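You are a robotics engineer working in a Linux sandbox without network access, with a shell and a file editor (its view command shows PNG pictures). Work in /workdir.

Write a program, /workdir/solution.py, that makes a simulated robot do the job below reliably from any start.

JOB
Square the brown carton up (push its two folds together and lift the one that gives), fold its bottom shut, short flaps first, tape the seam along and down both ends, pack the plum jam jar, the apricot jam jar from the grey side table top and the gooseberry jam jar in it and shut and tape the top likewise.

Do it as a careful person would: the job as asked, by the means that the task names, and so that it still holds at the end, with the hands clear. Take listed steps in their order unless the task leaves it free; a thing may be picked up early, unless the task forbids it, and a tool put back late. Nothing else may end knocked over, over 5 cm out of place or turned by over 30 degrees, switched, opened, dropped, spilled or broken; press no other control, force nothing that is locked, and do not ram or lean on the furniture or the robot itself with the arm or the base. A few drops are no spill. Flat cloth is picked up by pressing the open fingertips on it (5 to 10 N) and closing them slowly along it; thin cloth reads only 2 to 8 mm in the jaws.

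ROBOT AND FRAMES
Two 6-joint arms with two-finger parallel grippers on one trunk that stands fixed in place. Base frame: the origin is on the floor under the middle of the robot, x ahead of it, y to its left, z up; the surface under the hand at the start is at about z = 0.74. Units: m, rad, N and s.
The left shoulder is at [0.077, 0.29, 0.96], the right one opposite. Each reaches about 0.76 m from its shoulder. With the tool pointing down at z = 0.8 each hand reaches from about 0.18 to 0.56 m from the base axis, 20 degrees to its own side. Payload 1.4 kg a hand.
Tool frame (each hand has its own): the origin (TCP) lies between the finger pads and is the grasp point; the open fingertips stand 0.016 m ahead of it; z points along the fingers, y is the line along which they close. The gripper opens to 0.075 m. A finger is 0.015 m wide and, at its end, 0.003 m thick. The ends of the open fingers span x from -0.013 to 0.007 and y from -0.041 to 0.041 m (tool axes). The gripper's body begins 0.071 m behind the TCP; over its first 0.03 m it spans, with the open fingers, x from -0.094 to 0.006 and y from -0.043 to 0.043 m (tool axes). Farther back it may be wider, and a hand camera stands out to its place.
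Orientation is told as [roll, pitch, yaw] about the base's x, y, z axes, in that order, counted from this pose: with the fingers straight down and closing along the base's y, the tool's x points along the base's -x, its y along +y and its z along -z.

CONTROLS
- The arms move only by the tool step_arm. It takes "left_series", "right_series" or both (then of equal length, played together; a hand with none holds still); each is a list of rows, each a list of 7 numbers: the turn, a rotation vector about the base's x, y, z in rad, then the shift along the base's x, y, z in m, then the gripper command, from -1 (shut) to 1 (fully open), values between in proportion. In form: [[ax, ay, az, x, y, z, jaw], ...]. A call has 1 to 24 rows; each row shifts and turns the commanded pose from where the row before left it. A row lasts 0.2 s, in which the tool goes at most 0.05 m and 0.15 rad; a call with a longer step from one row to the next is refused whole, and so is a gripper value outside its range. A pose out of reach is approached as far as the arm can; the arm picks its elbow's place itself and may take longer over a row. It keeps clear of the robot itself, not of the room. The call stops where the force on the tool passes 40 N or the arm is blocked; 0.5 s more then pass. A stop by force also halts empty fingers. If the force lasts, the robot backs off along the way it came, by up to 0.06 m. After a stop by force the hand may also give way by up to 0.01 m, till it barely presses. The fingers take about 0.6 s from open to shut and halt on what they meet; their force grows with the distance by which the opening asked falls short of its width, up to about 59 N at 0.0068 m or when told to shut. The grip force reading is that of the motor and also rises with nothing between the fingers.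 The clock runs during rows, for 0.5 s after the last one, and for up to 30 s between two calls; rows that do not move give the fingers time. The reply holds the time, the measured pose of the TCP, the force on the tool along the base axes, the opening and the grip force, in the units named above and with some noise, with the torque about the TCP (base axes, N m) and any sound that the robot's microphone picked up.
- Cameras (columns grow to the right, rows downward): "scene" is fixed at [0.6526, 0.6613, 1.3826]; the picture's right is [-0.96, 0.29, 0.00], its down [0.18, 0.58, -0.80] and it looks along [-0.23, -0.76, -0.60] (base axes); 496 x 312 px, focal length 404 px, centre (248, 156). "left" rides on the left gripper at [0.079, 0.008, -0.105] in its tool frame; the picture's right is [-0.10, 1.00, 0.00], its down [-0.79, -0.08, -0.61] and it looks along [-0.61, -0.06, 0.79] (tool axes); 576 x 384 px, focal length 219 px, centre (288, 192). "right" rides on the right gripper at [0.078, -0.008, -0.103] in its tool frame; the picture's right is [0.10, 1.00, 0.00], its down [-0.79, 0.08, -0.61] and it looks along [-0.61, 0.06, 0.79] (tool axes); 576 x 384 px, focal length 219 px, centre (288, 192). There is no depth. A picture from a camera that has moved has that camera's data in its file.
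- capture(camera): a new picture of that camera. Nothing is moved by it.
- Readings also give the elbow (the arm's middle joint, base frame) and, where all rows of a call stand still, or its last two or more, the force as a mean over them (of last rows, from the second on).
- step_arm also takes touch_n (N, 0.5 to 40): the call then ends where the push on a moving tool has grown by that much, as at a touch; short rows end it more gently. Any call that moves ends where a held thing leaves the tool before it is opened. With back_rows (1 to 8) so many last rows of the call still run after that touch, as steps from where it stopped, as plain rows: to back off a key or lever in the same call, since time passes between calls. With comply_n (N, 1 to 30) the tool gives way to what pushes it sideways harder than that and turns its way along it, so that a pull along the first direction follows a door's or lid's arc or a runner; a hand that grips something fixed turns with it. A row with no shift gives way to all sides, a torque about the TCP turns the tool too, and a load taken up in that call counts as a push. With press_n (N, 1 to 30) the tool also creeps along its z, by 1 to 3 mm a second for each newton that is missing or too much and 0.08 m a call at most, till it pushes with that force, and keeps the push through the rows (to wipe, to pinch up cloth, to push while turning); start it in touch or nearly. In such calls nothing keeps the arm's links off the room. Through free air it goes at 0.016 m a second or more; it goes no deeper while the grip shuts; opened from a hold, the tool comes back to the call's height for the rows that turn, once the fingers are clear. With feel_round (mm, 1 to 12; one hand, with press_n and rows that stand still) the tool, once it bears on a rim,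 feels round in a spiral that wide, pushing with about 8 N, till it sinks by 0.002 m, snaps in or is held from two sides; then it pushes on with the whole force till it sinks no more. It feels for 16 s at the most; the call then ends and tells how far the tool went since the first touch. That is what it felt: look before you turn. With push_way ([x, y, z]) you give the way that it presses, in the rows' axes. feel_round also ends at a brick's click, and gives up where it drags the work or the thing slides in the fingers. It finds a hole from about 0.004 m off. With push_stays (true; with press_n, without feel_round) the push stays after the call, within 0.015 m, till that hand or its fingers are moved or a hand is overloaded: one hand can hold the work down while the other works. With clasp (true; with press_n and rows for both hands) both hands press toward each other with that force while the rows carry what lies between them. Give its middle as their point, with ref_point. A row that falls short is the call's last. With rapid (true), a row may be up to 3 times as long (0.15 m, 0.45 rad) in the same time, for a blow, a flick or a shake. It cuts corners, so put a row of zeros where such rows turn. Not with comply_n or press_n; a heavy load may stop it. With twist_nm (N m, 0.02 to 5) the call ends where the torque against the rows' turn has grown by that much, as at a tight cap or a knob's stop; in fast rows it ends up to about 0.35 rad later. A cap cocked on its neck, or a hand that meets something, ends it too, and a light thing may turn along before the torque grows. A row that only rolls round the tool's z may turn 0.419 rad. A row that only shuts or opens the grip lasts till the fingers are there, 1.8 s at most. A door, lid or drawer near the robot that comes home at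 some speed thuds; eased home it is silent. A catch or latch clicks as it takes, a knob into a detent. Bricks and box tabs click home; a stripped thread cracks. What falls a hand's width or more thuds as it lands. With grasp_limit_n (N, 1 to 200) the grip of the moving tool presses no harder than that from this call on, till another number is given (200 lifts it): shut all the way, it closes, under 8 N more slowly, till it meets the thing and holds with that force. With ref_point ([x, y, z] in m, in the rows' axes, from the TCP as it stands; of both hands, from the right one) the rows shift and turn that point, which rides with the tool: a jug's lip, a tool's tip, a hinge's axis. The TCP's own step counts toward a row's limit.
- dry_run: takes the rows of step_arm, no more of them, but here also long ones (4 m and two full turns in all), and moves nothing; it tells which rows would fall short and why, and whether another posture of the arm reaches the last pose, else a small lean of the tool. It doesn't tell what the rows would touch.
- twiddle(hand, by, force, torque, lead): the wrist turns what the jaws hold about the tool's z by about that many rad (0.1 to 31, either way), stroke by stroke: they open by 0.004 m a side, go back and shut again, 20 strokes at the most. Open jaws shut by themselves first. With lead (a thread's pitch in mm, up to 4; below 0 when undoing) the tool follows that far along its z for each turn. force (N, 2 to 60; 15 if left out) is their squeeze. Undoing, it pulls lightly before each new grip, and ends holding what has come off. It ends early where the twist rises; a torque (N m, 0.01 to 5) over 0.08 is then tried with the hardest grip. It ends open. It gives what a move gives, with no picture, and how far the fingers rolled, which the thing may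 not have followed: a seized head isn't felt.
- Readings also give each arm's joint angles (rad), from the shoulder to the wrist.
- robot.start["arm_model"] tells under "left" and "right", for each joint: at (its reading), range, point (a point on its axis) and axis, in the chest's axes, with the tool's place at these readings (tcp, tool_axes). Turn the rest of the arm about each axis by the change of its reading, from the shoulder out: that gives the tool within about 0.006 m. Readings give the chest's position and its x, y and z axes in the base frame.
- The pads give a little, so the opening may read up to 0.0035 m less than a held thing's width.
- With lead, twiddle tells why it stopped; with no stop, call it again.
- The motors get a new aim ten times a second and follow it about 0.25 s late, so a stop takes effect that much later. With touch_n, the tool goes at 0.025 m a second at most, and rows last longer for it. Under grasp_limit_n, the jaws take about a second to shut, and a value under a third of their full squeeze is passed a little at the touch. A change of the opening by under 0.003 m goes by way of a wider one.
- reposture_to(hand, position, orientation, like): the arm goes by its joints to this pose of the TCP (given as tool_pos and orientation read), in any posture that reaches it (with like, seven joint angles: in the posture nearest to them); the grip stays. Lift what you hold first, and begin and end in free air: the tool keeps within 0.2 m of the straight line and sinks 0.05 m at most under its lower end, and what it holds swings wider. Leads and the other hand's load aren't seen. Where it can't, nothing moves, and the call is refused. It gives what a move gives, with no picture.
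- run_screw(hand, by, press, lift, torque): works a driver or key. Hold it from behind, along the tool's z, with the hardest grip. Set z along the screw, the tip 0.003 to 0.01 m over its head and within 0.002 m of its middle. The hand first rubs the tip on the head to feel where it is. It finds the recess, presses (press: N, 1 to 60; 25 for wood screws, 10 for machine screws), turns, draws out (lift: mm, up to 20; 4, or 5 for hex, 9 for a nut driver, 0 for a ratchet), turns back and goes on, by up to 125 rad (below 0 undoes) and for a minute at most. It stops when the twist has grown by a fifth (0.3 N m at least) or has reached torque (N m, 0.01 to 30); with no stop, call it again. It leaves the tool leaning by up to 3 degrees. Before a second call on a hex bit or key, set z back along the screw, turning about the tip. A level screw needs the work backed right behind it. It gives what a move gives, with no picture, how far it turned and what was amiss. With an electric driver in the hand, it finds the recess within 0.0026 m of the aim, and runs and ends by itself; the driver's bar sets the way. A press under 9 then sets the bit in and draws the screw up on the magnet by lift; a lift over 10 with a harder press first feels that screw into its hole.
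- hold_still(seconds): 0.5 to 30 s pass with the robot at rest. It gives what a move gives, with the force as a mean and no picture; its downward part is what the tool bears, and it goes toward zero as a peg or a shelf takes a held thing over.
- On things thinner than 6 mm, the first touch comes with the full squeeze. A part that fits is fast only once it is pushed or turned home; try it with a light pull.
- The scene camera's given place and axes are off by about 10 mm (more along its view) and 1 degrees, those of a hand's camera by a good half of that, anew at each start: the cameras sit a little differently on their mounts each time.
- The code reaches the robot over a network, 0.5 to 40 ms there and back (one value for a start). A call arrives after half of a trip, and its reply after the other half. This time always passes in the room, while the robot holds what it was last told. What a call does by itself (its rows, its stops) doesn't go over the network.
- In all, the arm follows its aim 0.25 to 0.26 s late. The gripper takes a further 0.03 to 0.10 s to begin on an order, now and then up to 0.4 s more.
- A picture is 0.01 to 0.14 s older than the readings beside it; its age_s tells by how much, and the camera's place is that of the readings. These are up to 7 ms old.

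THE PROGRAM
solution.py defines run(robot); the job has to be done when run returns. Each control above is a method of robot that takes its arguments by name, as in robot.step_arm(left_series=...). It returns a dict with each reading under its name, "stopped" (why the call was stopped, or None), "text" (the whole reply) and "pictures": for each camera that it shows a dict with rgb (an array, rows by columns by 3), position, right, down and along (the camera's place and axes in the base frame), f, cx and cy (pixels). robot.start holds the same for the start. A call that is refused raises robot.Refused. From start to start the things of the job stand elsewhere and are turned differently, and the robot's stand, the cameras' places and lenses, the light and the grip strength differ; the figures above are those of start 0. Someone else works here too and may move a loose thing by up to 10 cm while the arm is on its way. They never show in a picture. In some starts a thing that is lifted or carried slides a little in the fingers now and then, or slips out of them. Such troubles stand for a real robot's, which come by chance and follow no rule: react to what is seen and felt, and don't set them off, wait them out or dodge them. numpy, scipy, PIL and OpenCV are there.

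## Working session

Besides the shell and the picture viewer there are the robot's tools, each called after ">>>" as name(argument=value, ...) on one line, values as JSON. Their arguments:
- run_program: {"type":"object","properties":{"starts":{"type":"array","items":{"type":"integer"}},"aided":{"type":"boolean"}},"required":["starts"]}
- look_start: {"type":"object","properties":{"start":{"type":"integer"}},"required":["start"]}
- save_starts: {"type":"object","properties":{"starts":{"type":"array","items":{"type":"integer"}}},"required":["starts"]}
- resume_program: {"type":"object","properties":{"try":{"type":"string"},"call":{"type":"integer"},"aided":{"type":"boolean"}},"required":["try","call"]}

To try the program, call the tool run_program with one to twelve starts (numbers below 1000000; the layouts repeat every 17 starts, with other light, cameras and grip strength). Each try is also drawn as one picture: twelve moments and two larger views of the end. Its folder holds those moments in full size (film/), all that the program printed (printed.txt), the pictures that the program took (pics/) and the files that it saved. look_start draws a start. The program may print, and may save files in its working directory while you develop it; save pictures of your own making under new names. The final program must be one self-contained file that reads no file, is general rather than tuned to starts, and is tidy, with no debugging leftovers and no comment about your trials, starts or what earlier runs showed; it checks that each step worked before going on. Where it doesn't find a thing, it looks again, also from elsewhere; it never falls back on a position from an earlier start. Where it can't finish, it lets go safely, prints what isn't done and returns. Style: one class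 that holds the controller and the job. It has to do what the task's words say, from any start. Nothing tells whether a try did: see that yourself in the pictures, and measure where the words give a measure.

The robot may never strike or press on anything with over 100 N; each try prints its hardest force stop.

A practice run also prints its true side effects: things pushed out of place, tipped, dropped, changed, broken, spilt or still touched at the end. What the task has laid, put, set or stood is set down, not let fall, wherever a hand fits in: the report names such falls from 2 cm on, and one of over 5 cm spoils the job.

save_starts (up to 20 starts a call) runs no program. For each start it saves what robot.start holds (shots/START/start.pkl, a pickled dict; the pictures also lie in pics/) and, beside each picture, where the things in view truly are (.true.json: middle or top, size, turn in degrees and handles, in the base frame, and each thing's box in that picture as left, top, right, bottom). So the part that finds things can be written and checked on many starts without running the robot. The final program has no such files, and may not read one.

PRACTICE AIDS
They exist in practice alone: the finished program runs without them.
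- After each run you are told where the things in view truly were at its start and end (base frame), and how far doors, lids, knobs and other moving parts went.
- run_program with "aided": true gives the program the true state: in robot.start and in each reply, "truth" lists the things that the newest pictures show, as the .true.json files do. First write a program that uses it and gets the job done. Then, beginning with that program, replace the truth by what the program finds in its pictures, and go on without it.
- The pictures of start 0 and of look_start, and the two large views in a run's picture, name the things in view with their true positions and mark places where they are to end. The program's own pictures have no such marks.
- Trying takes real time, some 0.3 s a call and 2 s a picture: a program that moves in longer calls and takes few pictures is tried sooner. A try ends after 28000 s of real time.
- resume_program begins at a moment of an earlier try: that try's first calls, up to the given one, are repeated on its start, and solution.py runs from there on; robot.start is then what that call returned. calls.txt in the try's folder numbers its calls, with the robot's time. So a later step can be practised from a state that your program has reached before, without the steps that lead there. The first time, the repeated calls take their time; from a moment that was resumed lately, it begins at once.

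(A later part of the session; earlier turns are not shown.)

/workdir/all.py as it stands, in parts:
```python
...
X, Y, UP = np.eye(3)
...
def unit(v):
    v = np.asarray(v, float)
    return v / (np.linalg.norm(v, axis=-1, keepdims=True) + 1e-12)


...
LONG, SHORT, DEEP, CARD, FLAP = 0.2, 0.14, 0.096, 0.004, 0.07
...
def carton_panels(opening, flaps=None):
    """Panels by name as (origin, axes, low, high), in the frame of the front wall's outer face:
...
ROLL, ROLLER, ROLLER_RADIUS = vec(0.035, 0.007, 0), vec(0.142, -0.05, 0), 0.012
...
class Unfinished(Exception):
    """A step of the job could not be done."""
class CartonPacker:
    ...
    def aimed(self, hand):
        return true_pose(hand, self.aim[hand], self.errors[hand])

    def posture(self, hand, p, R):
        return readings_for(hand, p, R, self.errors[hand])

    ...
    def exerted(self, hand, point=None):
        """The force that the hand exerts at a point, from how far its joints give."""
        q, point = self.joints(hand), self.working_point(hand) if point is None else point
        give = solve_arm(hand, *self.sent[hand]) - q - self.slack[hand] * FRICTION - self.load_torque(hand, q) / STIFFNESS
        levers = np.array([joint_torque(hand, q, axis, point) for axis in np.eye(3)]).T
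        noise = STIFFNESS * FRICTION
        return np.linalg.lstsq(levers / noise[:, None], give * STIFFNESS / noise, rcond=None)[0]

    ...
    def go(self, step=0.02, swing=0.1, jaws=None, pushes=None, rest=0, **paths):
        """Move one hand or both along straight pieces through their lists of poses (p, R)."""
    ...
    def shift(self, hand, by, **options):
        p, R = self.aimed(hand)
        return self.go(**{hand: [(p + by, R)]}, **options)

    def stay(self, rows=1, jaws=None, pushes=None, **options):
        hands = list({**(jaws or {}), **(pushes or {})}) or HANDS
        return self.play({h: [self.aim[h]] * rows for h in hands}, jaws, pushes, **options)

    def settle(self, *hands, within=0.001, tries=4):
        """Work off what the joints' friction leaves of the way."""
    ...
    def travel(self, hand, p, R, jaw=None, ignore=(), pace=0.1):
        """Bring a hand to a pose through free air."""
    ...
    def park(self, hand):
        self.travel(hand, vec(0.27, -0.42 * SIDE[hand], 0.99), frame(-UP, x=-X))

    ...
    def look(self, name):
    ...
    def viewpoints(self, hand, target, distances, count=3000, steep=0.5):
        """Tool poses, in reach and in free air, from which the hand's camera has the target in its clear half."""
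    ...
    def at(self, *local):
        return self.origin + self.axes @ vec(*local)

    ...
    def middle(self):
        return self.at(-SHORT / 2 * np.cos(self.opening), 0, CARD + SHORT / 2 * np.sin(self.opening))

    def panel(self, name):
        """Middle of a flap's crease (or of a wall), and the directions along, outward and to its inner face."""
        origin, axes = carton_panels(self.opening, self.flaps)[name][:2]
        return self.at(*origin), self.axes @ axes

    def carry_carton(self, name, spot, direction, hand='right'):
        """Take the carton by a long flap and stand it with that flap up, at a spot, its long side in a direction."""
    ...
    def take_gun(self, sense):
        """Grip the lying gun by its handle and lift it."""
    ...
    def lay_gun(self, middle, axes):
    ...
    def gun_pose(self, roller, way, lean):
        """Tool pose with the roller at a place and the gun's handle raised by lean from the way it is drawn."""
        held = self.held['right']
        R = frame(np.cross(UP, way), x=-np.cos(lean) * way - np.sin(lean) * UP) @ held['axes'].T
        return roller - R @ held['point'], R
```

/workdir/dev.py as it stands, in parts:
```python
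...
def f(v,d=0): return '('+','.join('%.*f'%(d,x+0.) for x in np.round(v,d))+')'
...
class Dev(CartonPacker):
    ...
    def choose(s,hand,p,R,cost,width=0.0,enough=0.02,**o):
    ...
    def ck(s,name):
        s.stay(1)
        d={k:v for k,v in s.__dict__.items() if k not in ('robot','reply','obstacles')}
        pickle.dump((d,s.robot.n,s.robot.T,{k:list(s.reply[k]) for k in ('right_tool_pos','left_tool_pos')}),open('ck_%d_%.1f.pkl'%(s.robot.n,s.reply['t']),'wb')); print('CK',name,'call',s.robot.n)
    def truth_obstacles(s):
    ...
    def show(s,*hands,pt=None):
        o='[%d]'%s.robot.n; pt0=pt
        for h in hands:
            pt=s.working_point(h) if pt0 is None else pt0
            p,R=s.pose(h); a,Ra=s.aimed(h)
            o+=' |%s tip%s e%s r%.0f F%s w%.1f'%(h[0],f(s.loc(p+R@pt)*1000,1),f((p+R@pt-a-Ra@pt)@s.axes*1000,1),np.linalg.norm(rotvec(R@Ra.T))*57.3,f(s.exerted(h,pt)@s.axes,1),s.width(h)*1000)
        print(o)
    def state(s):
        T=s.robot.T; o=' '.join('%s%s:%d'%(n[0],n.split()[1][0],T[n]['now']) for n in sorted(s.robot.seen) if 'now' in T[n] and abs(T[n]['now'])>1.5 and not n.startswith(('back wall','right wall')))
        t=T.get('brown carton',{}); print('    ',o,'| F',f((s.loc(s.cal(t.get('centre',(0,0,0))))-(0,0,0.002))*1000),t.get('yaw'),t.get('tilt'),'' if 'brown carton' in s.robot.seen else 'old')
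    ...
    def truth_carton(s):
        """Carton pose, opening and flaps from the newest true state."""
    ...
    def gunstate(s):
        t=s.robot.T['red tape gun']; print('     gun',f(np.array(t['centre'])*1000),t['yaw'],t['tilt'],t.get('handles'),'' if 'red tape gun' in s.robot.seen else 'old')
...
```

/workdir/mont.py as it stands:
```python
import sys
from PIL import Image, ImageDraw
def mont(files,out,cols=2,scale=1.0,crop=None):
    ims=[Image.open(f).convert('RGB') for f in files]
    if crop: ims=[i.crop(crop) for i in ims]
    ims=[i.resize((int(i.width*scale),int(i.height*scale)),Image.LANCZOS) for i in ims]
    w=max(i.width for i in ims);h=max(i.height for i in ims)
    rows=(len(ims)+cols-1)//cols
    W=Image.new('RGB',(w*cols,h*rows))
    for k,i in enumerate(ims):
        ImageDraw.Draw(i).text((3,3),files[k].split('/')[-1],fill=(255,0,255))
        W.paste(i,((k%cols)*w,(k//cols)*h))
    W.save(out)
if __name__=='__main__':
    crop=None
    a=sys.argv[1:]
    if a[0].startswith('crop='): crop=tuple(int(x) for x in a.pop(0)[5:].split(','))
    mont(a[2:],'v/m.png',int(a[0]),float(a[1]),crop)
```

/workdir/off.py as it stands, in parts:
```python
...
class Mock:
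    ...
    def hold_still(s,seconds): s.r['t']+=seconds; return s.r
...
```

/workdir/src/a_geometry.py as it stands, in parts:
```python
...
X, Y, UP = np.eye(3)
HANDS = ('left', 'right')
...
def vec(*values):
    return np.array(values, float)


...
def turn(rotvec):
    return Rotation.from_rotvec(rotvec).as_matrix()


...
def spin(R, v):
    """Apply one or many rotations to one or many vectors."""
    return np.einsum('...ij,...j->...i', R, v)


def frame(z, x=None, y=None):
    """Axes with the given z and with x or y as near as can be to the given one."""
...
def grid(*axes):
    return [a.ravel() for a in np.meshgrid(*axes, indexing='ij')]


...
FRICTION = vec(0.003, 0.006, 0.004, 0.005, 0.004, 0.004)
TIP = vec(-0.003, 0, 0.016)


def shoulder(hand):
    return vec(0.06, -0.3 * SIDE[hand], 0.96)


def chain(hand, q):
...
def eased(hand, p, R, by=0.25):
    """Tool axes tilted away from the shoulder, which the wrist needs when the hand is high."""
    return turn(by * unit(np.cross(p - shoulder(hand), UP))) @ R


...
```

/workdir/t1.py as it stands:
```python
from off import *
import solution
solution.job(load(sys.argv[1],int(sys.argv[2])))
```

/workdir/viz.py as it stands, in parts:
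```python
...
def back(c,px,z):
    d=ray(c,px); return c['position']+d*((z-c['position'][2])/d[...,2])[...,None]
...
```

View /workdir/v/m.png

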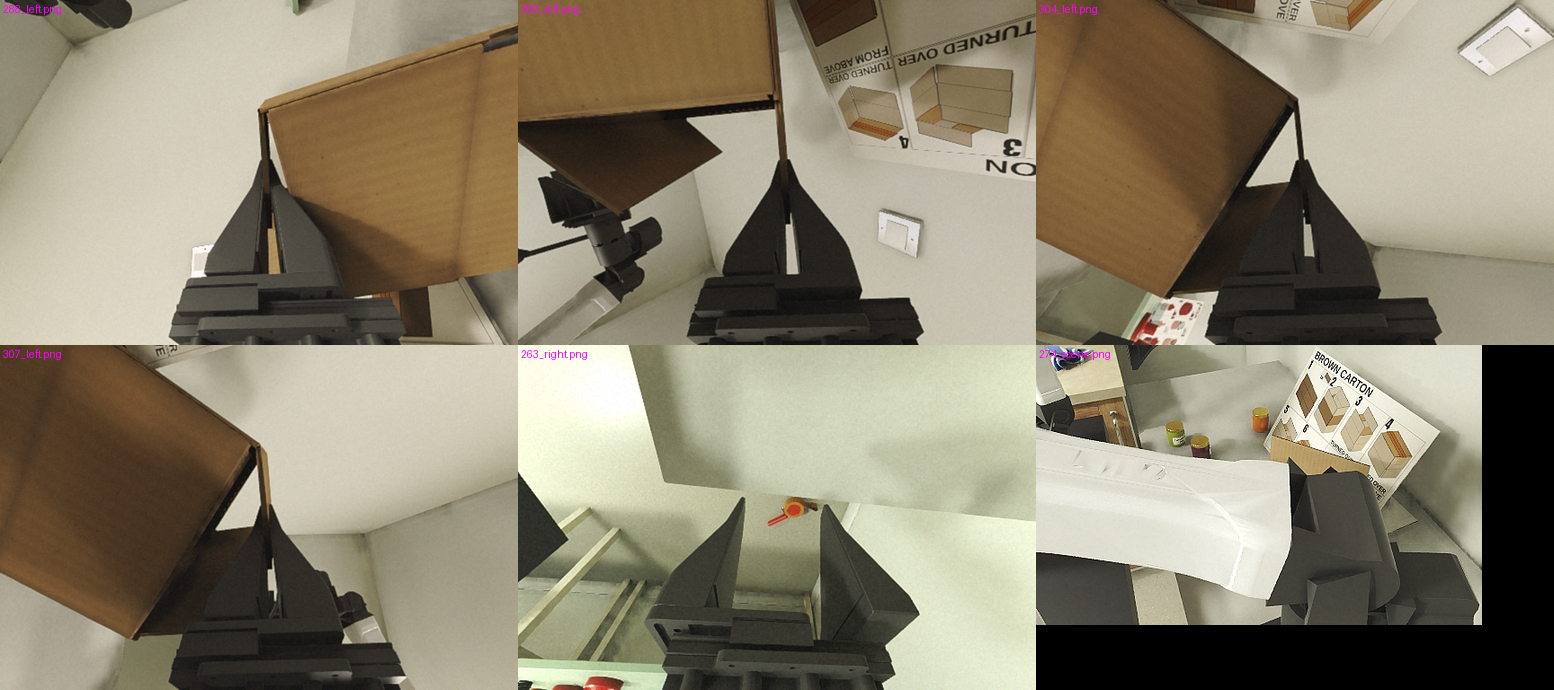

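```bash
cd /workdir; cat > src/e_flaps.py <<'EOF'

    # ------------------------------------------------------------ flaps

    def seam(self):
        """Middle of the upper face, and the direction along it from the right hand's end to the left hand's."""
        along = self.axes[:, 0]
        return self.middle() + (DEEP + CARD) / 2 * UP, along * np.sign(along @ (shoulder('left') - self.middle()))

    def upper_flaps(self):
        """The short flaps and the long flaps that are uppermost, each by the hand that folds it."""
        end, way = 'top' if self.axes[2, 1] > 0 else 'bottom', self.seam()[1]
        short = sorted(('left', 'right'), key=lambda wall: self.panel(wall)[1][:, 2] @ way)
        long = sorted(('front', 'back'), key=lambda wall: self.panel(wall)[1][:, 2] @ np.cross(way, UP))
        return [{hand: (wall, end) for hand, wall in zip(HANDS, walls)} for walls in (short, long)]

    def flap_normal(self, name, angle):
        return self.panel(name[0])[1][:, 2] * np.cos(angle) - UP * np.sin(angle)

    def plan_stroke(self, hand, name, angles, aside, leans, cost, other=None, radius=0.057):
        """Poses at which the outer pad holds a flap at each angle. The candidates (rows) lean ahead and sideways."""
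        along, _, inward = self.panel(name[0])[1].T
        origin, axes = carton_panels(self.opening, {name: angles})[name][:2]
        _, out, inner = np.moveaxis(self.axes @ axes, -1, 0)
        ahead, sideways, flip = (np.broadcast_to(a, (len(cost), len(angles)))[..., None] for a in leans)
        R = frame(np.tan(ahead) * inward + np.tan(sideways) * along - UP, y=flip * (inward * np.cos(ahead) + UP * np.sin(ahead)))
        lead = CARD / 2 + 0.008 * np.abs(np.sum(R[..., 0] * inner, -1)) + 0.003 * np.maximum(-np.sum(flip * R[..., 1] * inner, -1), 0)
        p = self.at(*origin) + radius * out + aside - lead[..., None] * inner - spin(R, TIP - flip * Y * PADS_APART / 2)
        i = self.choose(hand, p, R, cost, PADS_APART, 0.006, tips=False, other=other, ignore=['arm'] if other is None else [])
        if i is None:
            raise Unfinished(f'the {" ".join(name)} flap is out of reach')
        print('stroke',hand,name,f(np.r_[ahead[i,-1],sideways[i,-1],flip[i,-1]],1))
        return list(zip(p[i], R[i]))

    def strokes(self, names, angles, plans, stages):
        """Push two facing flaps through their planned angles, each hand bearing the other's push."""
        for first, last, force in stages:
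            pushes = {h: force * self.flap_normal(names[h], angles[h][last - 1]) for h in HANDS}
            self.go(**{h: plans[h][first:last] for h in HANDS}, step=0.004, pushes=pushes); self.show(*HANDS); self.look('left'); self.state()

    def fold_short(self):
        """Fold both short flaps at once. They spring half way back."""
        names = self.upper_flaps()[0]
        angles = np.radians([-5, 0, 10, 20, 30, 45, 60, 75, 90, 99])
        before, plans, other = dict(self.flaps), {}, None
        self.flaps.update({name: np.maximum(angles, 0) for name in names.values()})
        for hand in ('right', 'left'):
            ahead, sideways, flip = grid(np.arange(0.2, 1.05, 0.1) if hand == 'left' else [0.0], np.arange(-0.9, 0.91, 0.1), (-1, 1))
            aside = np.clip(0.05 * (self.opening - np.pi / 2), -0.01, 0.01) * self.panel(names[hand][0])[1][:, 0]
            plans[hand] = self.plan_stroke(hand, names[hand], angles, aside, (ahead[:, None], sideways[:, None], flip[:, None]),
                                           np.abs(ahead - 0.6) + 0.5 * np.abs(sideways), other)
            other = np.array([self.posture(hand, *pose) for pose in plans[hand]])
        self.flaps = before
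        for hand in ('right', 'left'):
            self.travel(hand, plans[hand][0][0] + 0.035 * UP, plans[hand][0][1], jaw=jaw_for(PADS_APART))
        self.go(**{h: plans[h][:1] for h in HANDS}, step=0.007)
        self.strokes(names, {h: angles for h in HANDS}, plans, ((1, 4, 3.5), (4, 6, 4.5), (6, 8, 4.5), (8, 10, 2.5)))
        self.go(**{h: plans[h][8:4:-1] + [(plans[h][5][0] + 0.015 * UP, plans[h][5][1])] for h in HANDS}, step=0.008,
                pushes={h: np.zeros(3) for h in HANDS})
        self.flaps.update({name: np.radians(56) for name in names.values()})

    def overfold(self, name):
        """Pinch a half folded short flap against its wall, so far that it springs back to shut."""
        along, _, inward = self.panel(name[0])[1].T
        angles = np.radians([40, 55, 70, 85, 100, 115, 130, 140, 155])
        radii = vec(0.065, 0.06, 0.06, 0.06, 0.06, 0.058, 0.055, 0.052, 0.05)
        reach, heights = radii * np.sin(angles), radii * np.cos(angles) + 0.003
        widths = np.minimum(0.075, reach + CARD + vec(1, 1, 1, 1, 1, 0.01, 0.004, 0, 0))
        sideways, flip = grid(np.arange(-0.3, 0.31, 0.1), (-1, 1))
        R = frame(np.tan(sideways)[:, None] * along - UP, y=flip[:, None] * inward)
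        p = (self.panel(name)[0] + (reach - widths / 2 + CARD / 2)[:, None] * inward + heights[:, None] * UP
             + (0.035 * np.sign(R[:, :, 0] @ along)[:, None] * along - R @ TIP)[:, None])
        i = self.choose('right', p, R[:, None], np.abs(sideways), 0.075, ignore=['carton'])
        if i is None:
            raise Unfinished(f'the {" ".join(name)} flap is out of reach')
        path = [(place, R[i]) for place in p[i]]; print('pinch',sideways[i],flip[i])
        self.travel('right', path[0][0] + 0.005 * UP, R[i], jaw=1.0)
        self.go(right=path[:1], step=0.008)
        self.settle('right')
        self.go(right=path[1:5], step=0.005, pushes={'right': -3 * UP})
        for pose, width, force in zip(path[5:], widths[5:], (3, 3, 1.5, 1.5)):
            self.go(right=[pose], step=0.005, jaws={'right': jaw_for(width)}, pushes={'right': -force * UP}, rest=1)
        self.robot.hold_still(seconds=8)
        self.go(right=path[4:5], step=0.008, jaws={'right': 1.0}, pushes={'right': np.zeros(3)})
        self.go(right=[(path[0][0] + 0.005 * UP, R[i])], step=0.012)
        self.flaps[name] = np.pi / 2

    def fold_long(self):
        """Fold both long flaps, the near one ahead, and keep them down under the two fingertips of the left hand."""
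        names, way = self.upper_flaps()[1], self.seam()[1]
        angles = {'right': np.radians([-5, 0, 10, 20, 30, 45, 60, 75, 85, 90, 90, 90]),
                  'left': np.radians([-5, 0, 10, 20, 28, 37, 45, 54, 62, 70, 80, 90])}
        before, plans = dict(self.flaps), {}
        self.flaps.update({names[h]: np.maximum(angles[h], 0) for h in HANDS})
        sense = np.sign(self.panel(names['left'][0])[1][:, 0] @ way)
        sideways, flip = grid(np.arange(0.4, 1.15, 0.1), (-1, 1))
        plans['left'] = self.plan_stroke('left', names['left'], angles['left'], 0.065 * way,
                                         (0.0, -sense * sideways[:, None], flip[:, None]), np.abs(sideways - 0.9))
        other = np.array([self.posture('left', *pose) for pose in plans['left']])
        ahead, sideways, flip = grid(np.arange(0.2, 1.05, 0.1), np.arange(-0.3, 0.71, 0.1), (-1, 1))
        share = np.interp(angles['right'], np.radians([0, 60]), [0.3, 1])
        plans['right'] = self.plan_stroke('right', names['right'], angles['right'], 0.037 * way,
                                          (ahead[:, None] * share, -sense * sideways[:, None], flip[:, None]),
                                          np.abs(ahead - 0.6) + np.abs(sideways - 0.2), other, radius=0.054)
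        self.flaps = before
        for hand in ('left', 'right'):
            p, R = plans[hand][0]
            self.travel(hand, p + 0.035 * UP, R, jaw=jaw_for(PADS_APART))
        self.go(**{h: plans[h][:1] for h in HANDS}, step=0.007)
        self.settle(*HANDS)
        self.strokes(names, angles, plans, ((1, 4, 5), (4, 6, 6), (6, 8, 6), (8, 10, 5), (10, 12, 5)))
        self.stay(3, pushes={'left': -10 * UP})
        p, R = plans['right'][-1]
        self.go(right=[(p - 0.08 * R[:, 2], R)], step=0.01, pushes={'right': np.zeros(3)}); self.show(*HANDS); self.look('left'); self.state()
        self.flaps.update({name: np.pi / 2 for name in names.values()})
EOF
python3 - <<'EOF'
a=open('/workdir/src/a_geometry.py').read()
a=a.replace("""TIP = vec(-0.003, 0, 0.016)
""","""TIP = vec(-0.003, 0, 0.016)
PADS_APART = 0.026


def jaw_for(width):
    return width / 0.0375 - 1
""")
open('/workdir/src/a_geometry.py','w').write(a)
EOF
cat > solution.py <<'EOF'
import sys; sys.path.insert(0,'/workdir')
from dev import *
def job(s):
    s.truth_obstacles(); short,long=s.upper_flaps(); print(short,long)
    p,R=s.aimed('right'); s.go(right=[(p+0.04*UP,eased('right',p,R))])
    s.take_gun(-1); s.lay_gun(vec(0.36,-0.315,0.769),turn(-np.pi/2*UP)); s.look('right'); s.gunstate()
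    s.carry_carton(long['right'],vec(0.47,-0.1),np.radians(128)); s.park('right'); s.look('scene'); s.truth_carton(); s.truth_obstacles(); s.ck('moved')
    s.fold_long(); s.ck('long')
    s.take_gun(1); s.look('scene'); s.truth_carton()
    top,way=s.seam()
    s.travel('right',*s.gun_pose(top-0.14*way-0.05*UP,way,1.68)); s.settle('right'); s.look('scene'); s.look('right'); s.look('left'); s.gunstate(); s.ck('ready')
def run(robot): job(Dev(robot))
EOF
python3 t1.py 042 206
```

```text
{'left': ('left', 'bottom'), 'right': ('right', 'bottom')} {'left': ('back', 'bottom'), 'right': ('front', 'bottom')}
carry -2.220446049250313e-16 0.0 -1 0.0 0.0031048624767358035
stroke left ('back', 'bottom') (0.0,0.8,-1.0)
stroke right ('front', 'bottom') (0.6,0.2,1.0)
```

>>> resume_program(try="042_start2", call=206, aided=true)

```text
start 2: the program ran to its end; ended at 506 s after 78 calls; force stops 0; side effects: jam carton back is still touched; jam carton left bottom is still touched; jam carton back bottom is still touched; jam tape gun is still touched; picture: runs/044_start2/film.png
truly, at the start (base frame, m): plum jam jar middle [0.383, 0.275, 0.771], turned 109.0 degrees; brown carton inside top [0.395, 0.121, 0.813], turned -103.0 degrees; apricot jam jar middle [0.593, 0.385, 0.771], turned 123.0 degrees; gooseberry jam jar middle [0.34, 0.402, 0.771], turned 23.0 degrees; brown carton back bottom flap middle [0.323, -0.006, 0.751], turned to 0.0 degrees (shut 90.0, open 0.0); brown carton right bottom flap middle [0.32, -0.036, 0.744], turned to -0.0 degrees (shut 90.0, open 0.0); brown carton back wall middle [0.404, -0.025, 0.751], turned to 178.0 degrees (shut 90.0, open 0.0); brown carton right wall middle [0.398, -0.055, 0.744], turned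 to 2.0 degrees (shut 90.0, open 0.0); brown carton front bottom flap middle [0.355, 0.13, 0.742], turned to 0.0 degrees (shut 90.0, open 0.0); brown carton left bottom flap middle [0.365, 0.158, 0.748], turned to 0.0 degrees (shut 90.0, open 0.0); brown carton back top flap middle [0.486, -0.044, 0.751], turned to 0.0 degrees (shut 90.0, open 0.0); brown carton right top flap middle [0.475, -0.073, 0.744], turned to -0.0 degrees (shut 90.0, open 0.0); brown carton left wall middle [0.443, 0.14, 0.748], turned to 2.0 degrees (shut 90.0, open 0.0); brown carton front top flap middle [0.518, 0.092, 0.742], turned to 0.0 degrees (shut 90.0, open 0.0); brown carton left top flap middle [0.521, 0.122, 0.748], turned to 0.0 degrees (shut 90.0, open 0.0); red tape gun middle [0.439, -0.239, 0.769], turned 8.0 degrees
truly, at the end (base frame, m): brown carton middle [0.409, -0.155, 0.859], turned -42.0 degrees; brown carton inside top [0.457, -0.102, 0.901], turned -42.0 degrees; apricot jam jar middle [0.593, 0.385, 0.771], turned 123.0 degrees; brown carton left bottom flap middle [0.407, -0.058, 0.887], turned to 117.1 degrees (shut 90.0, open 0.0); red tape gun middle [0.613, -0.242, 0.991], turned 137.0 degrees; brown carton left wall middle [0.385, -0.036, 0.859], turned to 87.2 degrees (shut 90.0, open 0.0); brown carton back bottom flap middle [0.509, -0.056, 0.943], turned to 4.3 degrees (shut 90.0, open 0.0); brown carton back wall middle [0.511, -0.054, 0.859], turned to 92.8 degrees (shut 90.0, open 0.0); brown carton front bottom flap middle [0.428, -0.135, 0.929], turned to 52.0 degrees (shut 90.0, open 0.0); brown carton left top flap middle [0.385, -0.036, 0.779], turned to 1.2 degrees (shut 90.0, open 0.0); brown carton right bottom flap middle [0.51, -0.148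, 0.905], turned to 87.1 degrees (shut 90.0, open 0.0); brown carton back top flap middle [0.512, -0.052, 0.775], turned to -3.3 degrees (shut 90.0, open 0.0); brown carton right wall middle [0.535, -0.173, 0.859], turned to 87.2 degrees (shut 90.0, open 0.0); brown carton front top flap middle [0.412, -0.153, 0.775], turned to 5.9 degrees (shut 90.0, open 0.0); brown carton right top flap middle [0.535, -0.173, 0.779], turned to -0.0 degrees (shut 90.0, open 0.0); carton leaflet middle [0.682, 0.099, 0.873], turned -85.0 degrees
truly, parts that move: brown carton back bottom flap turns from 90 (shut) to 0 (open) degrees: 0 at the start, -5.5 to 15.7 on the way, 4.3 at the end; brown carton right bottom flap turns from 90 (shut) to 0 (open) degrees: -0 at the start, -0 to 90.1 on the way, 87.1 at the end; brown carton back wall turns from 90 (shut) to 0 (open) degrees: 178 at the start, 92.4 to 178 on the way, 92.8 at the end; brown carton right wall turns from 90 (shut) to 0 (open) degrees: 2 at the start, 2 to 87.6 on the way, 87.2 at the end; brown carton front bottom flap turns from 90 (shut) to 0 (open) degrees: 0 at the start, -1.6 to 90.3 on the way, 52 at the end; brown carton left bottom flap turns from 90 (shut) to 0 (open) degrees: 0 at the start, 0 to 117.1 on the way, 117.1 at the end; brown carton back top flap turns from 90 (shut) to 0 (open) degrees: 0 at the start, -3.3 to 1 on the way, -3.3 at the end; brown carton right top flap turns from 90 (shut) to 0 (open) degrees: -0 at the start, -0 to -0 on the way, -0 at the end
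{'left': ('left', 'bottom'), 'right': ('right', 'bottom')} {'left': ('back', 'bottom'), 'right': ('front', 'bottom')}
     gun (374,-310,769) -89.0 0 [[0.355, -0.217, 0.769]] 
carry -2.220446049250313e-16 0.0 -1 0.0 0.0031048624767358035
     truth 8 res 1.3 moved (-2,0,1) (0.2,-0.2,0.1) open 87.2 rb:86 bb:-5 lb:93
CK moved call 234
stroke left ('back', 'bottom') (0.0,0.8,-1.0)
stroke right ('front', 'bottom') (0.6,0.2,1.0)
[242] |l tip(58.8,-104.1,117.7) e(0.6,-1.2,0.7) r0 F(-0.3,1.8,-4.8) w26.5 |r tip(36.4,-104.1,24.3) e(-0.6,-0.3,-5.7) r1 F(0.5,2.5,6.0) w26.8
     bb:11 fb:14 lb:93 lw:87 rb:87 | F (-2,0,-2) -48.0 90 
[245] |l tip(58.6,-102.7,111.7) e(0.3,-5.9,8.8) r2 F(-0.8,4.1,-6.2) w26.7 |r tip(36.5,-93.5,42.8) e(-0.5,1.2,-6.5) r1 F(0.5,4.7,5.6) w26.7
     bb:14 fb:43 ft:2 lb:93 lw:87 rb:87 | F (-1,0,-4) -48.0 90 
[248] |l tip(56.8,-95.8,104.8) e(-1.4,-8.9,14.2) r4 F(-1.0,5.7,-5.8) w26.5 |r tip(38.6,-61.5,50.7) e(1.6,11.9,-13.1) r3 F(0.2,4.6,2.8) w26.4
     bb:15 fb:85 ft:8 lb:93 lw:87 rb:89 | F (-2,0,-12) -48.0 90 
[251] |l tip(55.6,-86.1,109.9) e(-2.6,-11.6,28.1) r6 F(-1.9,6.4,-5.5) w26.5 |r tip(39.3,-56.2,52.5) e(2.3,3.8,-14.2) r3 F(0.8,6.3,3.6) w26.3
     bb:14 fb:90 ft:7 lb:93 lw:87 rb:90 | F (-2,1,-9) -48.0 90 
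[254] |l tip(55.4,-66.8,116.4) e(-2.8,-11.1,40.6) r8 F(-0.1,5.1,-5.8) w26.7 |r tip(39.2,-56.4,52.7) e(2.2,3.7,-14.0) r3 F(0.9,6.2,3.6) w26.3
     bb:9 fb:90 ft:7 lb:93 lw:87 rb:90 | F (-2,0,-9) -48.0 90 
[258] |l tip(74.1,-38.3,102.7) e(15.8,17.4,26.9) r7 F(-0.4,7.1,-4.4) w26.3 |r tip(24.4,-125.2,19.8) e(0.6,0.2,-2.6) r0 F(0.1,-0.1,0.4) w26.4
     bb:4 bt:-2 fb:52 ft:7 lb:116 lw:87 rb:87 | F (-4,-1,-21) -43.0 90 
CK long call 261
     truth 11 res 1.2 moved (-12,-17,0) (-0.4,0.0,8.1) open 87.2 fb:52 rb:87 bb:4 lb:117 bt:-2 ft:5
     gun (613,-242,991) 137.0 90 [[0.607, -0.237, 1.086]] 
CK ready call 284
```

```bash
cd /workdir; python3 - <<'EOF'
s=open('src/e_flaps.py').read()
i=s.index("    def strokes("); j=s.index("    def fold_short(")
s=s[:i]+'''    def strokes(self, names, angles, plans, force):
        """Push flaps through their planned angles; each step adds the push that the last one turned out to need."""
        for k in range(1, len(next(iter(plans.values())))):
            pushes = {}
            for hand in plans:
                was, will = (self.flap_axes(names[hand], angle) for angle in angles[hand][k - 1:k + 1])
                along, out, normal = self.exerted(hand) @ was
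                normal = np.clip(normal, force * np.clip(angles[hand][k] / 0.25, 0, 0.6), 1.4 * force)
                pushes[hand] = will @ vec(np.clip(along, -1.5, 1.5), np.clip(out, -0.35 * normal, 0.35 * normal), normal)
            self.go(**{h: plans[h][k:k + 1] for h in plans}, step=0.004, pushes=pushes)
            if k%2==1: self.show(*HANDS); self.look('left'); self.state()

'''+s[j:]
s=s.replace('''    def flap_normal(self, name, angle):
        return self.panel(name[0])[1][:, 2] * np.cos(angle) - UP * np.sin(angle)
''','''    def flap_axes(self, name, angle):
        return self.axes @ carton_panels(self.opening, {name: angle})[name][1]
''')
s=s.replace("angles = np.radians([-5, 0, 10, 20, 30, 45, 60, 75, 90, 99])","angles = np.radians([-5, 0, 6, 13, 20, 28, 37, 47, 58, 70, 80, 90, 99])")
s=s.replace("plans, ((1, 4, 3.5), (4, 6, 4.5), (6, 8, 4.5), (8, 10, 2.5)))","plans, 4.5)")
s=s.replace("plans[h][8:4:-1] + [(plans[h][5][0] + 0.015 * UP, plans[h][5][1])]","plans[h][11:6:-1] + [(plans[h][7][0] + 0.015 * UP, plans[h][7][1])]")
s=s.replace("""{'right': np.radians([-5, 0, 10, 20, 30, 45, 60, 75, 85, 90, 90, 90]),
                  'left': np.radians([-5, 0, 10, 20, 28, 37, 45, 54, 62, 70, 80, 90])}""","""{'right': np.radians([-5, 0, 6, 12, 18, 25, 33, 42, 52, 62, 72, 82, 88, 88, 88, 88]),
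                  'left': np.radians([-5, 0, 6, 12, 18, 25, 32, 38, 44, 50, 56, 63, 70, 77, 84, 90])}""")
s=s.replace("plans, ((1, 4, 5), (4, 6, 6), (6, 8, 6), (8, 10, 5), (10, 12, 5)))","plans, 7.0)")
open('src/e_flaps.py','w').write(s)
EOF
cat > solution.py <<'EOF'
import sys; sys.path.insert(0,'/workdir')
from dev import *
def job(s):
    s.fold_long(); s.ck('long')
    s.take_gun(1); s.look('scene'); s.truth_carton()
    top,way=s.seam()
    s.travel('right',*s.gun_pose(top-0.14*way-0.05*UP,way,1.68)); s.settle('right'); s.look('scene'); s.look('right'); s.look('left'); s.gunstate(); s.ck('ready')
def run(robot): job(Dev(robot))
EOF
python3 t1.py 044 234
```

```text
stroke left ('back', 'bottom') (0.0,0.8,-1.0)
stroke right ('front', 'bottom') (0.6,0.2,1.0)
```

>>> resume_program(try="044_start2", call=234, aided=true)

```text
start 2: the program ran to its end; ended at 507 s after 62 calls; force stops 0; side effects: jam carton back bottom is still touched; jam carton front bottom is still touched; jam tape gun is still touched; picture: runs/045_start2/film.png
truly, at the start (base frame, m): plum jam jar middle [0.383, 0.275, 0.771], turned 109.0 degrees; brown carton inside top [0.395, 0.121, 0.813], turned -103.0 degrees; apricot jam jar middle [0.593, 0.385, 0.771], turned 123.0 degrees; gooseberry jam jar middle [0.34, 0.402, 0.771], turned 23.0 degrees; brown carton back bottom flap middle [0.323, -0.006, 0.751], turned to 0.0 degrees (shut 90.0, open 0.0); brown carton right bottom flap middle [0.32, -0.036, 0.744], turned to -0.0 degrees (shut 90.0, open 0.0); brown carton back wall middle [0.404, -0.025, 0.751], turned to 178.0 degrees (shut 90.0, open 0.0); brown carton right wall middle [0.398, -0.055, 0.744], turned to 2.0 degrees (shut 90.0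, open 0.0); brown carton front bottom flap middle [0.355, 0.13, 0.742], turned to 0.0 degrees (shut 90.0, open 0.0); brown carton left bottom flap middle [0.365, 0.158, 0.748], turned to 0.0 degrees (shut 90.0, open 0.0); brown carton back top flap middle [0.486, -0.044, 0.751], turned to 0.0 degrees (shut 90.0, open 0.0); brown carton right top flap middle [0.475, -0.073, 0.744], turned to -0.0 degrees (shut 90.0, open 0.0); brown carton left wall middle [0.443, 0.14, 0.748], turned to 2.0 degrees (shut 90.0, open 0.0); brown carton front top flap middle [0.518, 0.092, 0.742], turned to 0.0 degrees (shut 90.0, open 0.0); brown carton left top flap middle [0.521, 0.122, 0.748], turned to 0.0 degrees (shut 90.0, open 0.0); red tape gun middle [0.439, -0.239, 0.769], turned 8.0 degrees
truly, at the end (base frame, m): brown carton middle [0.428, -0.141, 0.859], turned -46.0 degrees; apricot jam jar middle [0.593, 0.385, 0.771], turned 123.0 degrees; brown carton left bottom flap middle [0.435, -0.047, 0.901], turned to 93.2 degrees (shut 90.0, open 0.0); red tape gun middle [0.625, -0.24, 0.993], turned 134.0 degrees; brown carton left wall middle [0.412, -0.02, 0.859], turned to 87.2 degrees (shut 90.0, open 0.0); brown carton back bottom flap middle [0.51, -0.071, 0.907], turned to 89.6 degrees (shut 90.0, open 0.0); brown carton front bottom flap middle [0.454, -0.116, 0.907], turned to 90.4 degrees (shut 90.0, open 0.0); brown carton back wall middle [0.536, -0.046, 0.859], turned to 92.8 degrees (shut 90.0, open 0.0); brown carton right bottom flap middle [0.529, -0.14, 0.903], turned to 90.7 degrees (shut 90.0, open 0.0); brown carton left top flap middle [0.412, -0.021, 0.779], turned to 1.2 degrees (shut 90.0, open 0.0); brown carton front top flap middle [0.429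, -0.14, 0.775], turned to 1.7 degrees (shut 90.0, open 0.0); brown carton right wall middle [0.552, -0.167, 0.859], turned to 87.2 degrees (shut 90.0, open 0.0); brown carton right top flap middle [0.552, -0.167, 0.779], turned to -0.0 degrees (shut 90.0, open 0.0); carton leaflet middle [0.682, 0.099, 0.873], turned -85.0 degrees; light switch rocker middle [0.834, -0.05, 1.193], turned to 7.0 degrees (shut -7.0, open 7.0)
truly, parts that move: brown carton back bottom flap turns from 90 (shut) to 0 (open) degrees: 0 at the start, -5.5 to 89.6 on the way, 89.6 at the end; brown carton right bottom flap turns from 90 (shut) to 0 (open) degrees: -0 at the start, -0 to 90.7 on the way, 90.7 at the end; brown carton back wall turns from 90 (shut) to 0 (open) degrees: 178 at the start, 92.3 to 178 on the way, 92.8 at the end; brown carton right wall turns from 90 (shut) to 0 (open) degrees: 2 at the start, 2 to 87.7 on the way, 87.2 at the end; brown carton front bottom flap turns from 90 (shut) to 0 (open) degrees: 0 at the start, -1.6 to 90.4 on the way, 90.4 at the end; brown carton left bottom flap turns from 90 (shut) to 0 (open) degrees: 0 at the start, 0 to 94.1 on the way, 93.2 at the end; brown carton back top flap turns from 90 (shut) to 0 (open) degrees: 0 at the start, 0 to 1 on the way, 0.7 at the end; brown carton right top flap turns from 90 (shut) to 0 (open) degrees: -0 at the start, -0 to -0 on the way, -0 at the end
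stroke left ('back', 'bottom') (0.0,0.8,-1.0)
stroke right ('front', 'bottom') (0.6,0.2,1.0)
[242] |l tip(58.7,-103.7,135.6) e(0.4,1.3,0.8) r0 F(0.1,-0.2,-0.4) w26.0 |r tip(37.7,-103.8,10.3) e(0.6,0.5,-2.2) r0 F(-0.5,-0.8,-0.3) w26.4
     bb:-4 lb:93 lw:87 rb:86 | F (-2,0,-3) -49.0 90 
[246] |l tip(59.2,-102.8,122.5) e(1.0,1.6,-1.6) r0 F(-0.6,0.6,-4.1) w26.4 |r tip(31.9,-105.6,24.2) e(-5.1,-0.8,1.0) r1 F(0.8,-0.8,3.9) w26.8
     bb:8 fb:10 lb:93 lw:87 rb:87 | F (-8,0,2) -47.0 90 
[250] |l tip(58.7,-101.8,120.2) e(0.5,-0.3,7.4) r2 F(-2.0,2.0,-5.6) w26.5 |r tip(33.6,-104.7,29.3) e(-3.4,-2.0,-4.9) r1 F(2.7,2.1,6.7) w26.9
     bb:11 fb:15 lb:93 lw:87 rb:87 | F (-8,0,2) -47.0 90 
[254] |l tip(58.8,-98.7,106.7) e(0.5,-2.4,4.6) r1 F(-2.2,4.5,-7.3) w26.7 |r tip(34.2,-94.5,46.4) e(-2.8,1.7,-0.8) r1 F(1.9,3.4,5.7) w26.7
     bb:22 fb:43 ft:3 lb:93 lw:87 rb:87 | F (-7,0,-1) -47.0 90 
[258] |l tip(58.6,-88.7,90.3) e(0.3,0.8,-3.0) r1 F(-1.4,5.1,-6.2) w26.5 |r tip(35.8,-82.0,55.0) e(-1.2,1.8,-3.7) r1 F(2.0,4.2,5.1) w26.5
     bb:46 fb:62 ft:3 lb:93 lw:87 rb:88 | F (-8,0,0) -46.0 90 
[262] |l tip(57.5,-79.2,77.6) e(-0.7,1.0,-7.7) r1 F(-0.2,4.5,-4.6) w26.3 |r tip(36.7,-61.7,60.0) e(-0.4,5.6,-5.6) r1 F(1.6,4.0,2.5) w26.3
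     bb:63 fb:86 ft:4 lb:93 lw:87 rb:89 | F (-7,0,-1) -46.0 90 
[266] |l tip(55.2,-72.6,76.3) e(-3.0,-4.4,-2.7) r1 F(-0.5,5.6,-2.2) w26.3 |r tip(37.0,-58.4,62.3) e(0.0,3.5,-4.2) r1 F(1.6,3.3,1.7) w25.6
     bb:72 fb:89 ft:2 lb:93 lw:87 rb:89 | F (-7,0,2) -46.0 90 
[270] |l tip(50.6,-68.7,83.2) e(-7.6,-12.9,7.4) r3 F(-1.1,8.0,-2.8) w26.3 |r tip(37.0,-58.3,62.3) e(-0.1,3.6,-4.2) r1 F(1.6,3.3,1.7) w25.5
     bb:72 fb:89 ft:2 lb:93 lw:87 rb:89 | F (-7,0,2) -46.0 90 
[274] |l tip(58.3,-54.4,82.5) e(0.1,1.3,6.7) r2 F(1.2,8.5,-1.5) w26.0 |r tip(24.4,-128.3,20.2) e(0.5,-1.1,-2.0) r0 F(0.1,0.1,0.3) w26.4
     bb:89 fb:90 ft:1 lb:93 lw:87 rb:90 | F (-7,0,2) -46.0 90 
CK long call 277
     truth 11 res 1.0 moved (6,-4,0) (-0.3,0.2,4.2) open 87.2 fb:90 rb:90 bb:89 lb:93
     gun (625,-240,993) 134.0 90 [[0.62, -0.235, 1.088]] 
CK ready call 296
```

```bash
cd /workdir; cat > solution.py <<'EOF'
import sys; sys.path.insert(0,'/workdir')
from dev import *
def job(s):
    top,way=s.seam(); L=LONG/2+CARD; r=ROLLER_RADIUS; al=1.68
    def rep(tag):
        p,R=s.pose('right'); q=p+R@s.held['right']['point']-top; F=s.exerted('right'); B=np.column_stack([way,np.cross(UP,way),UP])
        pl,Rl=s.pose('left')
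        print('[%d]'%s.robot.n,tag,'roller',f(q@B*1000,1),'F',f(F@B,1),'left',f((pl+Rl@TIP-top)@B*1000,1),f(s.exerted('left')@B,1))
    def to(x,z,F=None,step=0.005,a=al,rest=0):
        s.go(right=[s.gun_pose(top+x*way+z*UP,way,a)],step=step,pushes=None if F is None else {'right':F[0]*way+F[1]*UP},rest=rest); rep('%d %d'%(x*1000,z*1000))
    to(-L-r-0.006,-0.055); s.settle('right'); to(-L-r,-0.055,(4,0),rest=5); s.look('right'); s.look('left'); s.state()
    for z in (-0.04,-0.02,0): to(-L-r,z)
    s.look('right'); s.look('scene'); s.state()
    to(-L-r*0.7,r*0.7,(3,-3),0.003); to(-L,r,(1,-5),0.003)
    for x in (-0.08,-0.05,-0.02): to(x,r,(1,-5))
    s.look('right'); s.look('left'); s.look('scene'); s.state(); s.ck('half')
    print([k for k in s.robot.T if 'tape' in k], s.reply['text'][-400:])
def run(robot): job(Dev(robot))
EOF
python3 t1.py 045 296 | tail -3
```

```text
[305] -50 12 roller (-39.5,3.4,7.7) F (0.5,0.6,-3.9) left (117.6,-0.6,-61.5) (0.9,0.0,1.7)
[306] -20 12 roller (-9.7,4.1,7.1) F (0.5,0.6,-3.9) left (117.6,-0.6,-61.5) (0.9,0.0,1.7)
['red tape gun'] 
```

>>> resume_program(try="045_start2", call=296, aided=true)

```text
start 2: the program ran to its end; ended at 526 s after 23 calls; force stops 0; side effects: jam carton back bottom is still touched; jam carton front bottom is still touched; jam tape gun is still touched; picture: runs/046_start2/film.png
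truly, at the start (base frame, m): plum jam jar middle [0.383, 0.275, 0.771], turned 109.0 degrees; brown carton inside top [0.395, 0.121, 0.813], turned -103.0 degrees; apricot jam jar middle [0.593, 0.385, 0.771], turned 123.0 degrees; gooseberry jam jar middle [0.34, 0.402, 0.771], turned 23.0 degrees; brown carton back bottom flap middle [0.323, -0.006, 0.751], turned to 0.0 degrees (shut 90.0, open 0.0); brown carton right bottom flap middle [0.32, -0.036, 0.744], turned to -0.0 degrees (shut 90.0, open 0.0); brown carton back wall middle [0.404, -0.025, 0.751], turned to 178.0 degrees (shut 90.0, open 0.0); brown carton right wall middle [0.398, -0.055, 0.744], turned to 2.0 degrees (shut 90.0, open 0.0); brown carton front bottom flap middle [0.355, 0.13, 0.742], turned to 0.0 degrees (shut 90.0, open 0.0); brown carton left bottom flap middle [0.365, 0.158, 0.748], turned to 0.0 degrees (shut 90.0, open 0.0); brown carton back top flap middle [0.486, -0.044, 0.751], turned to 0.0 degrees (shut 90.0, open 0.0); brown carton right top flap middle [0.475, -0.073, 0.744], turned to -0.0 degrees (shut 90.0, open 0.0); brown carton left wall middle [0.443, 0.14, 0.748], turned to 2.0 degrees (shut 90.0, open 0.0); brown carton front top flap middle [0.518, 0.092, 0.742], turned to 0.0 degrees (shut 90.0, open 0.0); brown carton left top flap middle [0.521, 0.122, 0.748], turned to 0.0 degrees (shut 90.0, open 0.0); red tape gun middle [0.439, -0.239, 0.769], turned 8.0 degrees
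truly, at the end (base frame, m): brown carton middle [0.425, -0.138, 0.862], turned -46.0 degrees; plum jam jar middle [0.389, 0.307, 0.771], turned 109.0 degrees; brown carton inside top [0.475, -0.087, 0.904], turned -46.0 degrees; apricot jam jar middle [0.593, 0.385, 0.771], turned 123.0 degrees; gooseberry jam jar middle [0.34, 0.402, 0.771], turned 23.0 degrees; brown carton left bottom flap middle [0.431, -0.042, 0.902], turned to 93.2 degrees (shut 90.0, open 0.0); brown carton left wall middle [0.408, -0.017, 0.859], turned to 87.2 degrees (shut 90.0, open 0.0); red tape gun middle [0.574, -0.209, 1.039], turned -34.0 degrees; brown carton back bottom flap middle [0.506, -0.066, 0.91], turned to 89.9 degrees (shut 90.0, open 0.0); brown carton front bottom flap middle [0.449, -0.112, 0.91], turned to 90.4 degrees (shut 90.0, open 0.0); brown carton back wall middle [0.533, -0.043, 0.862], turned to 92.8 degrees (shut 90.0, open 0.0); brown carton right bottom flap middle [0.525, -0.136, 0.908], turned to 90.7 degrees (shut 90.0, open 0.0); brown carton left top flap middle [0.411, -0.019, 0.779], turned to 1.2 degrees (shut 90.0, open 0.0); brown carton front top flap middle [0.427, -0.139, 0.778], turned to 1.7 degrees (shut 90.0, open 0.0); brown carton right wall middle [0.549, -0.164, 0.866], turned to 87.2 degrees (shut 90.0, open 0.0); brown carton right top flap middle [0.551, -0.166, 0.786], turned to -0.0 degrees (shut 90.0, open 0.0)
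truly, parts that move: brown carton back bottom flap turns from 90 (shut) to 0 (open) degrees: 0 at the start, -5.5 to 89.9 on the way, 89.9 at the end; brown carton right bottom flap turns from 90 (shut) to 0 (open) degrees: -0 at the start, -0 to 90.7 on the way, 90.7 at the end; brown carton back wall turns from 90 (shut) to 0 (open) degrees: 178 at the start, 92.3 to 178 on the way, 92.8 at the end; brown carton right wall turns from 90 (shut) to 0 (open) degrees: 2 at the start, 2 to 87.7 on the way, 87.2 at the end; brown carton front bottom flap turns from 90 (shut) to 0 (open) degrees: 0 at the start, 0 to 90.4 on the way, 90.4 at the end; brown carton left bottom flap turns from 90 (shut) to 0 (open) degrees: 0 at the start, 0 to 93.3 on the way, 93.2 at the end; brown carton back top flap turns from 90 (shut) to 0 (open) degrees: 0 at the start, -1.1 to 1.4 on the way, 1.2 at the end; brown carton right top flap turns from 90 (shut) to 0 (open) degrees: -0 at the start, -0 to -0 on the way, -0 at the end
[297] -122 -55 roller (-120.6,0.8,-54.8) F (0.0,-0.3,0.7) left (62.0,-9.6,4.6) (1.4,1.1,-8.4)
[298] -116 -55 roller (-113.0,0.1,-54.3) F (3.8,0.5,0.2) left (62.0,-9.5,4.6) (1.4,1.1,-8.4)
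     bb:89 fb:90 lb:93 lw:87 ls:7 | F (0,0,0) -46.0 90 
[303] -116 -40 roller (-112.3,0.7,-42.2) F (3.7,0.8,0.5) left (61.9,-9.4,4.7) (1.4,1.1,-8.4)
[304] -116 -20 roller (-111.3,2.0,-22.4) F (3.7,0.7,1.0) left (61.7,-9.4,4.9) (1.3,1.1,-8.5)
[305] -116 0 roller (-110.3,2.4,-4.5) F (3.6,0.8,1.3) left (61.6,-9.4,5.1) (1.2,1.1,-8.6)
     bb:89 fb:90 ft:1 lb:93 lw:87 ls:7 | F (2,-1,1) -46.0 90 
[309] -112 8 roller (-110.0,6.6,-4.7) F (3.2,0.2,-0.9) left (61.6,-9.3,5.2) (1.5,1.2,-8.3)
[310] -104 12 roller (-110.7,13.6,-16.4) F (2.5,0.0,-0.4) left (61.8,-9.2,4.9) (1.3,1.1,-8.5)
   [311] heard: rip
[311] -80 12 roller (-108.3,13.3,-14.6) F (4.3,-1.0,-0.7) left (61.7,-9.2,5.1) (1.2,1.1,-8.6)
[312] -50 12 roller (-104.5,12.6,-13.0) F (6.5,-0.9,-0.4) left (61.8,-9.2,5.1) (1.2,1.1,-8.6)
[313] -20 12 roller (-96.2,12.3,-8.2) F (8.2,-1.7,-1.1) left (64.4,-9.2,5.7) (0.0,1.1,-9.5)
     bb:89 fb:90 ft:1 lb:93 lw:87 rb:90 | F (4,-3,0) -46.0 90 
CK half call 319
['red tape gun'] .01]
right_width: 0.0221
right_grip_force: 51.4
right_joint angles: [0.068, 0.075, 0.0, 2.073, -0.62, 1.028, -0.03]
right_elbow: [0.1002, -0.2971, 1.2231]
left joints allow a turn about the tool's z of: [1.92, -2.269]
right joints allow a turn about the tool's z of: [1.745, -2.094]
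chest position: [0.0001, -0.0002, 0.96]
chest axes: [[1.0, 0.0, 0.0001], [0.0, 1.0, 0.0001], [-0.0001, -0.0001, 1.0]]
```

```bash
cd /workdir; ls runs/046_start2/pics | grep png | tr '\n' ' '; python3 mont.py 3 0.9 $(ls runs/046_start2/pics/*right.png) $(ls runs/046_start2/pics/*scene.png) $(ls runs/046_start2/pics/*left.png | tail -1)
```

```text
350_right.png 352_left.png 358_right.png 359_scene.png 366_right.png 368_left.png 369_scene.png 
```

View /workdir/v/m.png

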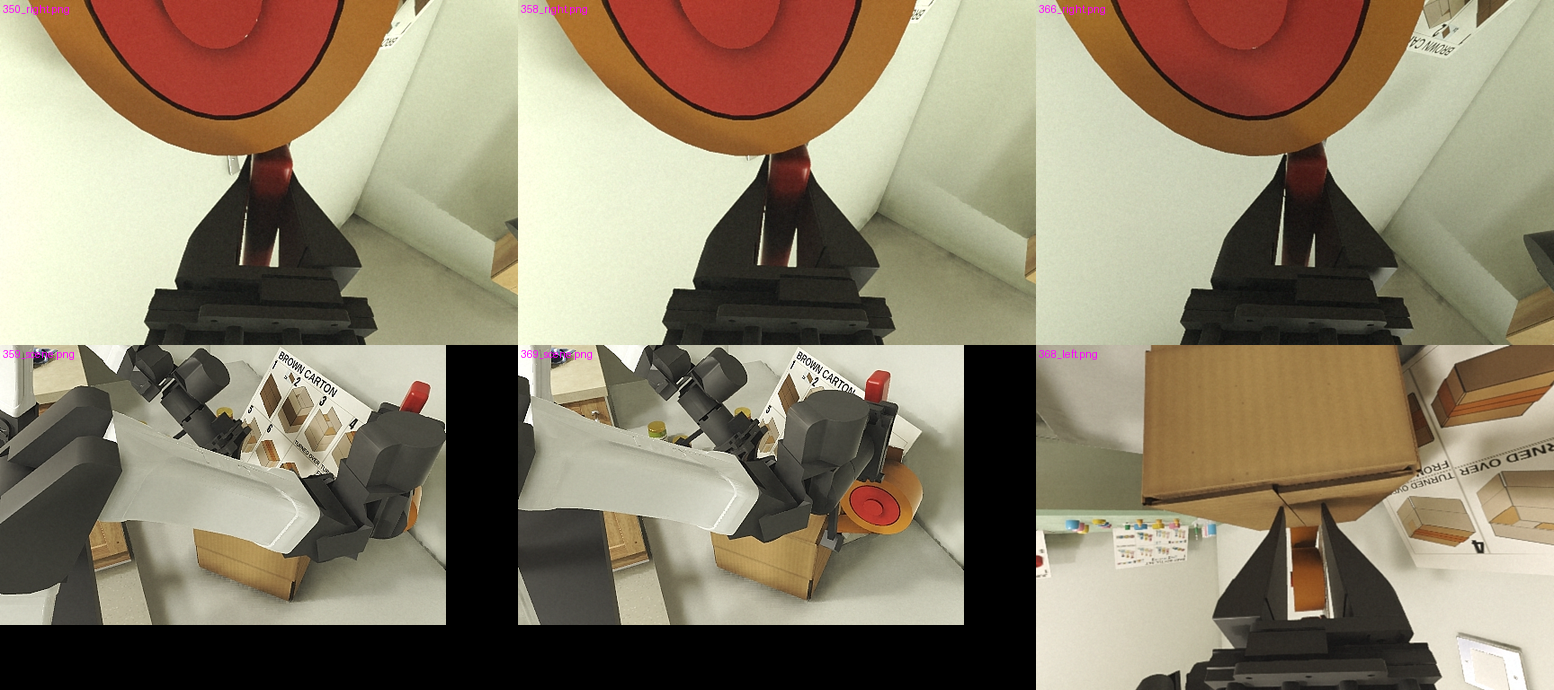

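```bash
cd /workdir; cat >> dev.py <<'EOF'
    def peek(s,h,target,want,dist=(0.16,0.26)):
        P,R,q=s.viewpoints(h,target,dist,count=30000,steep=-0.1)
        d=unit(P+R@s.mount[h][0]-target); i=(d@unit(want)).argmax(); print('peek from',f(d[i],2))
        s.travel(h,P[i],R[i]); return s.look(h)
class Taper:
    def __init__(t,s): t.s=s; t.top,t.way=s.seam(); t.B=np.column_stack([t.way,np.cross(UP,t.way),UP]); t.a=1.68
    def rep(t,tag):
        s=t.s; p,R=s.pose('right'); q=p+R@s.held['right']['point']-t.top; F=s.exerted('right'); pl,Rl=s.pose('left'); X=R@s.held['right']['axes'][:,0]@t.B
        print('[%d]'%s.robot.n,tag,'roller',f(q@t.B*1000,1),'a %.0f'%np.degrees(np.arctan2(-X[2],-X[0])),'F',f(F@t.B,1),'left',f((pl+Rl@TIP-t.top)@t.B*1000),f(s.exerted('left')@t.B,1))
    def to(t,x,z,F=None,step=0.005,a=None,rest=0):
        s=t.s; t.a=t.a if a is None else np.radians(a)
        s.go(right=[s.gun_pose(t.top+x*t.way+z*UP,t.way,t.a)],step=step,swing=0.05,pushes=None if F is None else {'right':F[0]*t.way+F[1]*UP},rest=rest); t.rep('%d %d'%(x*1000,z*1000))
EOF
cat > solution.py <<'EOF'
import sys; sys.path.insert(0,'/workdir')
from dev import *
def job(s):
    t=Taper(s); to=t.to; L=LONG/2+CARD; r=ROLLER_RADIUS
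    to(-L-r-0.006,-0.055); s.settle('right'); to(-L-r,-0.055,(4,0),rest=5)
    for z in (-0.03,-0.01): to(-L-r,z,(4,1))
    to(-L-r,0.005,(2,1),0.003); to(-L-r*0.5,r+0.004,(1,1),0.003); to(-L+0.008,r+0.003,(1,0),0.003); to(-L+0.01,r,(1,-4),0.002)
    for x in (-0.07,-0.04,-0.01): to(x,r,(1,-4))
    s.look('left'); s.look('scene'); s.state(); s.ck('half')
    s.shift('left',-0.06*s.aimed('left')[1][:,2],pushes={'left':0*UP},step=0.008); s.look('left'); s.state()
    s.peek('left',t.top-0.05*t.way,vec(0.5,0.6,0.6)); s.state(); s.look('scene')
    print([k for k in s.robot.T if 'tape' in k])
def run(robot): job(Dev(robot))
EOF

```

```text
(no output)
```

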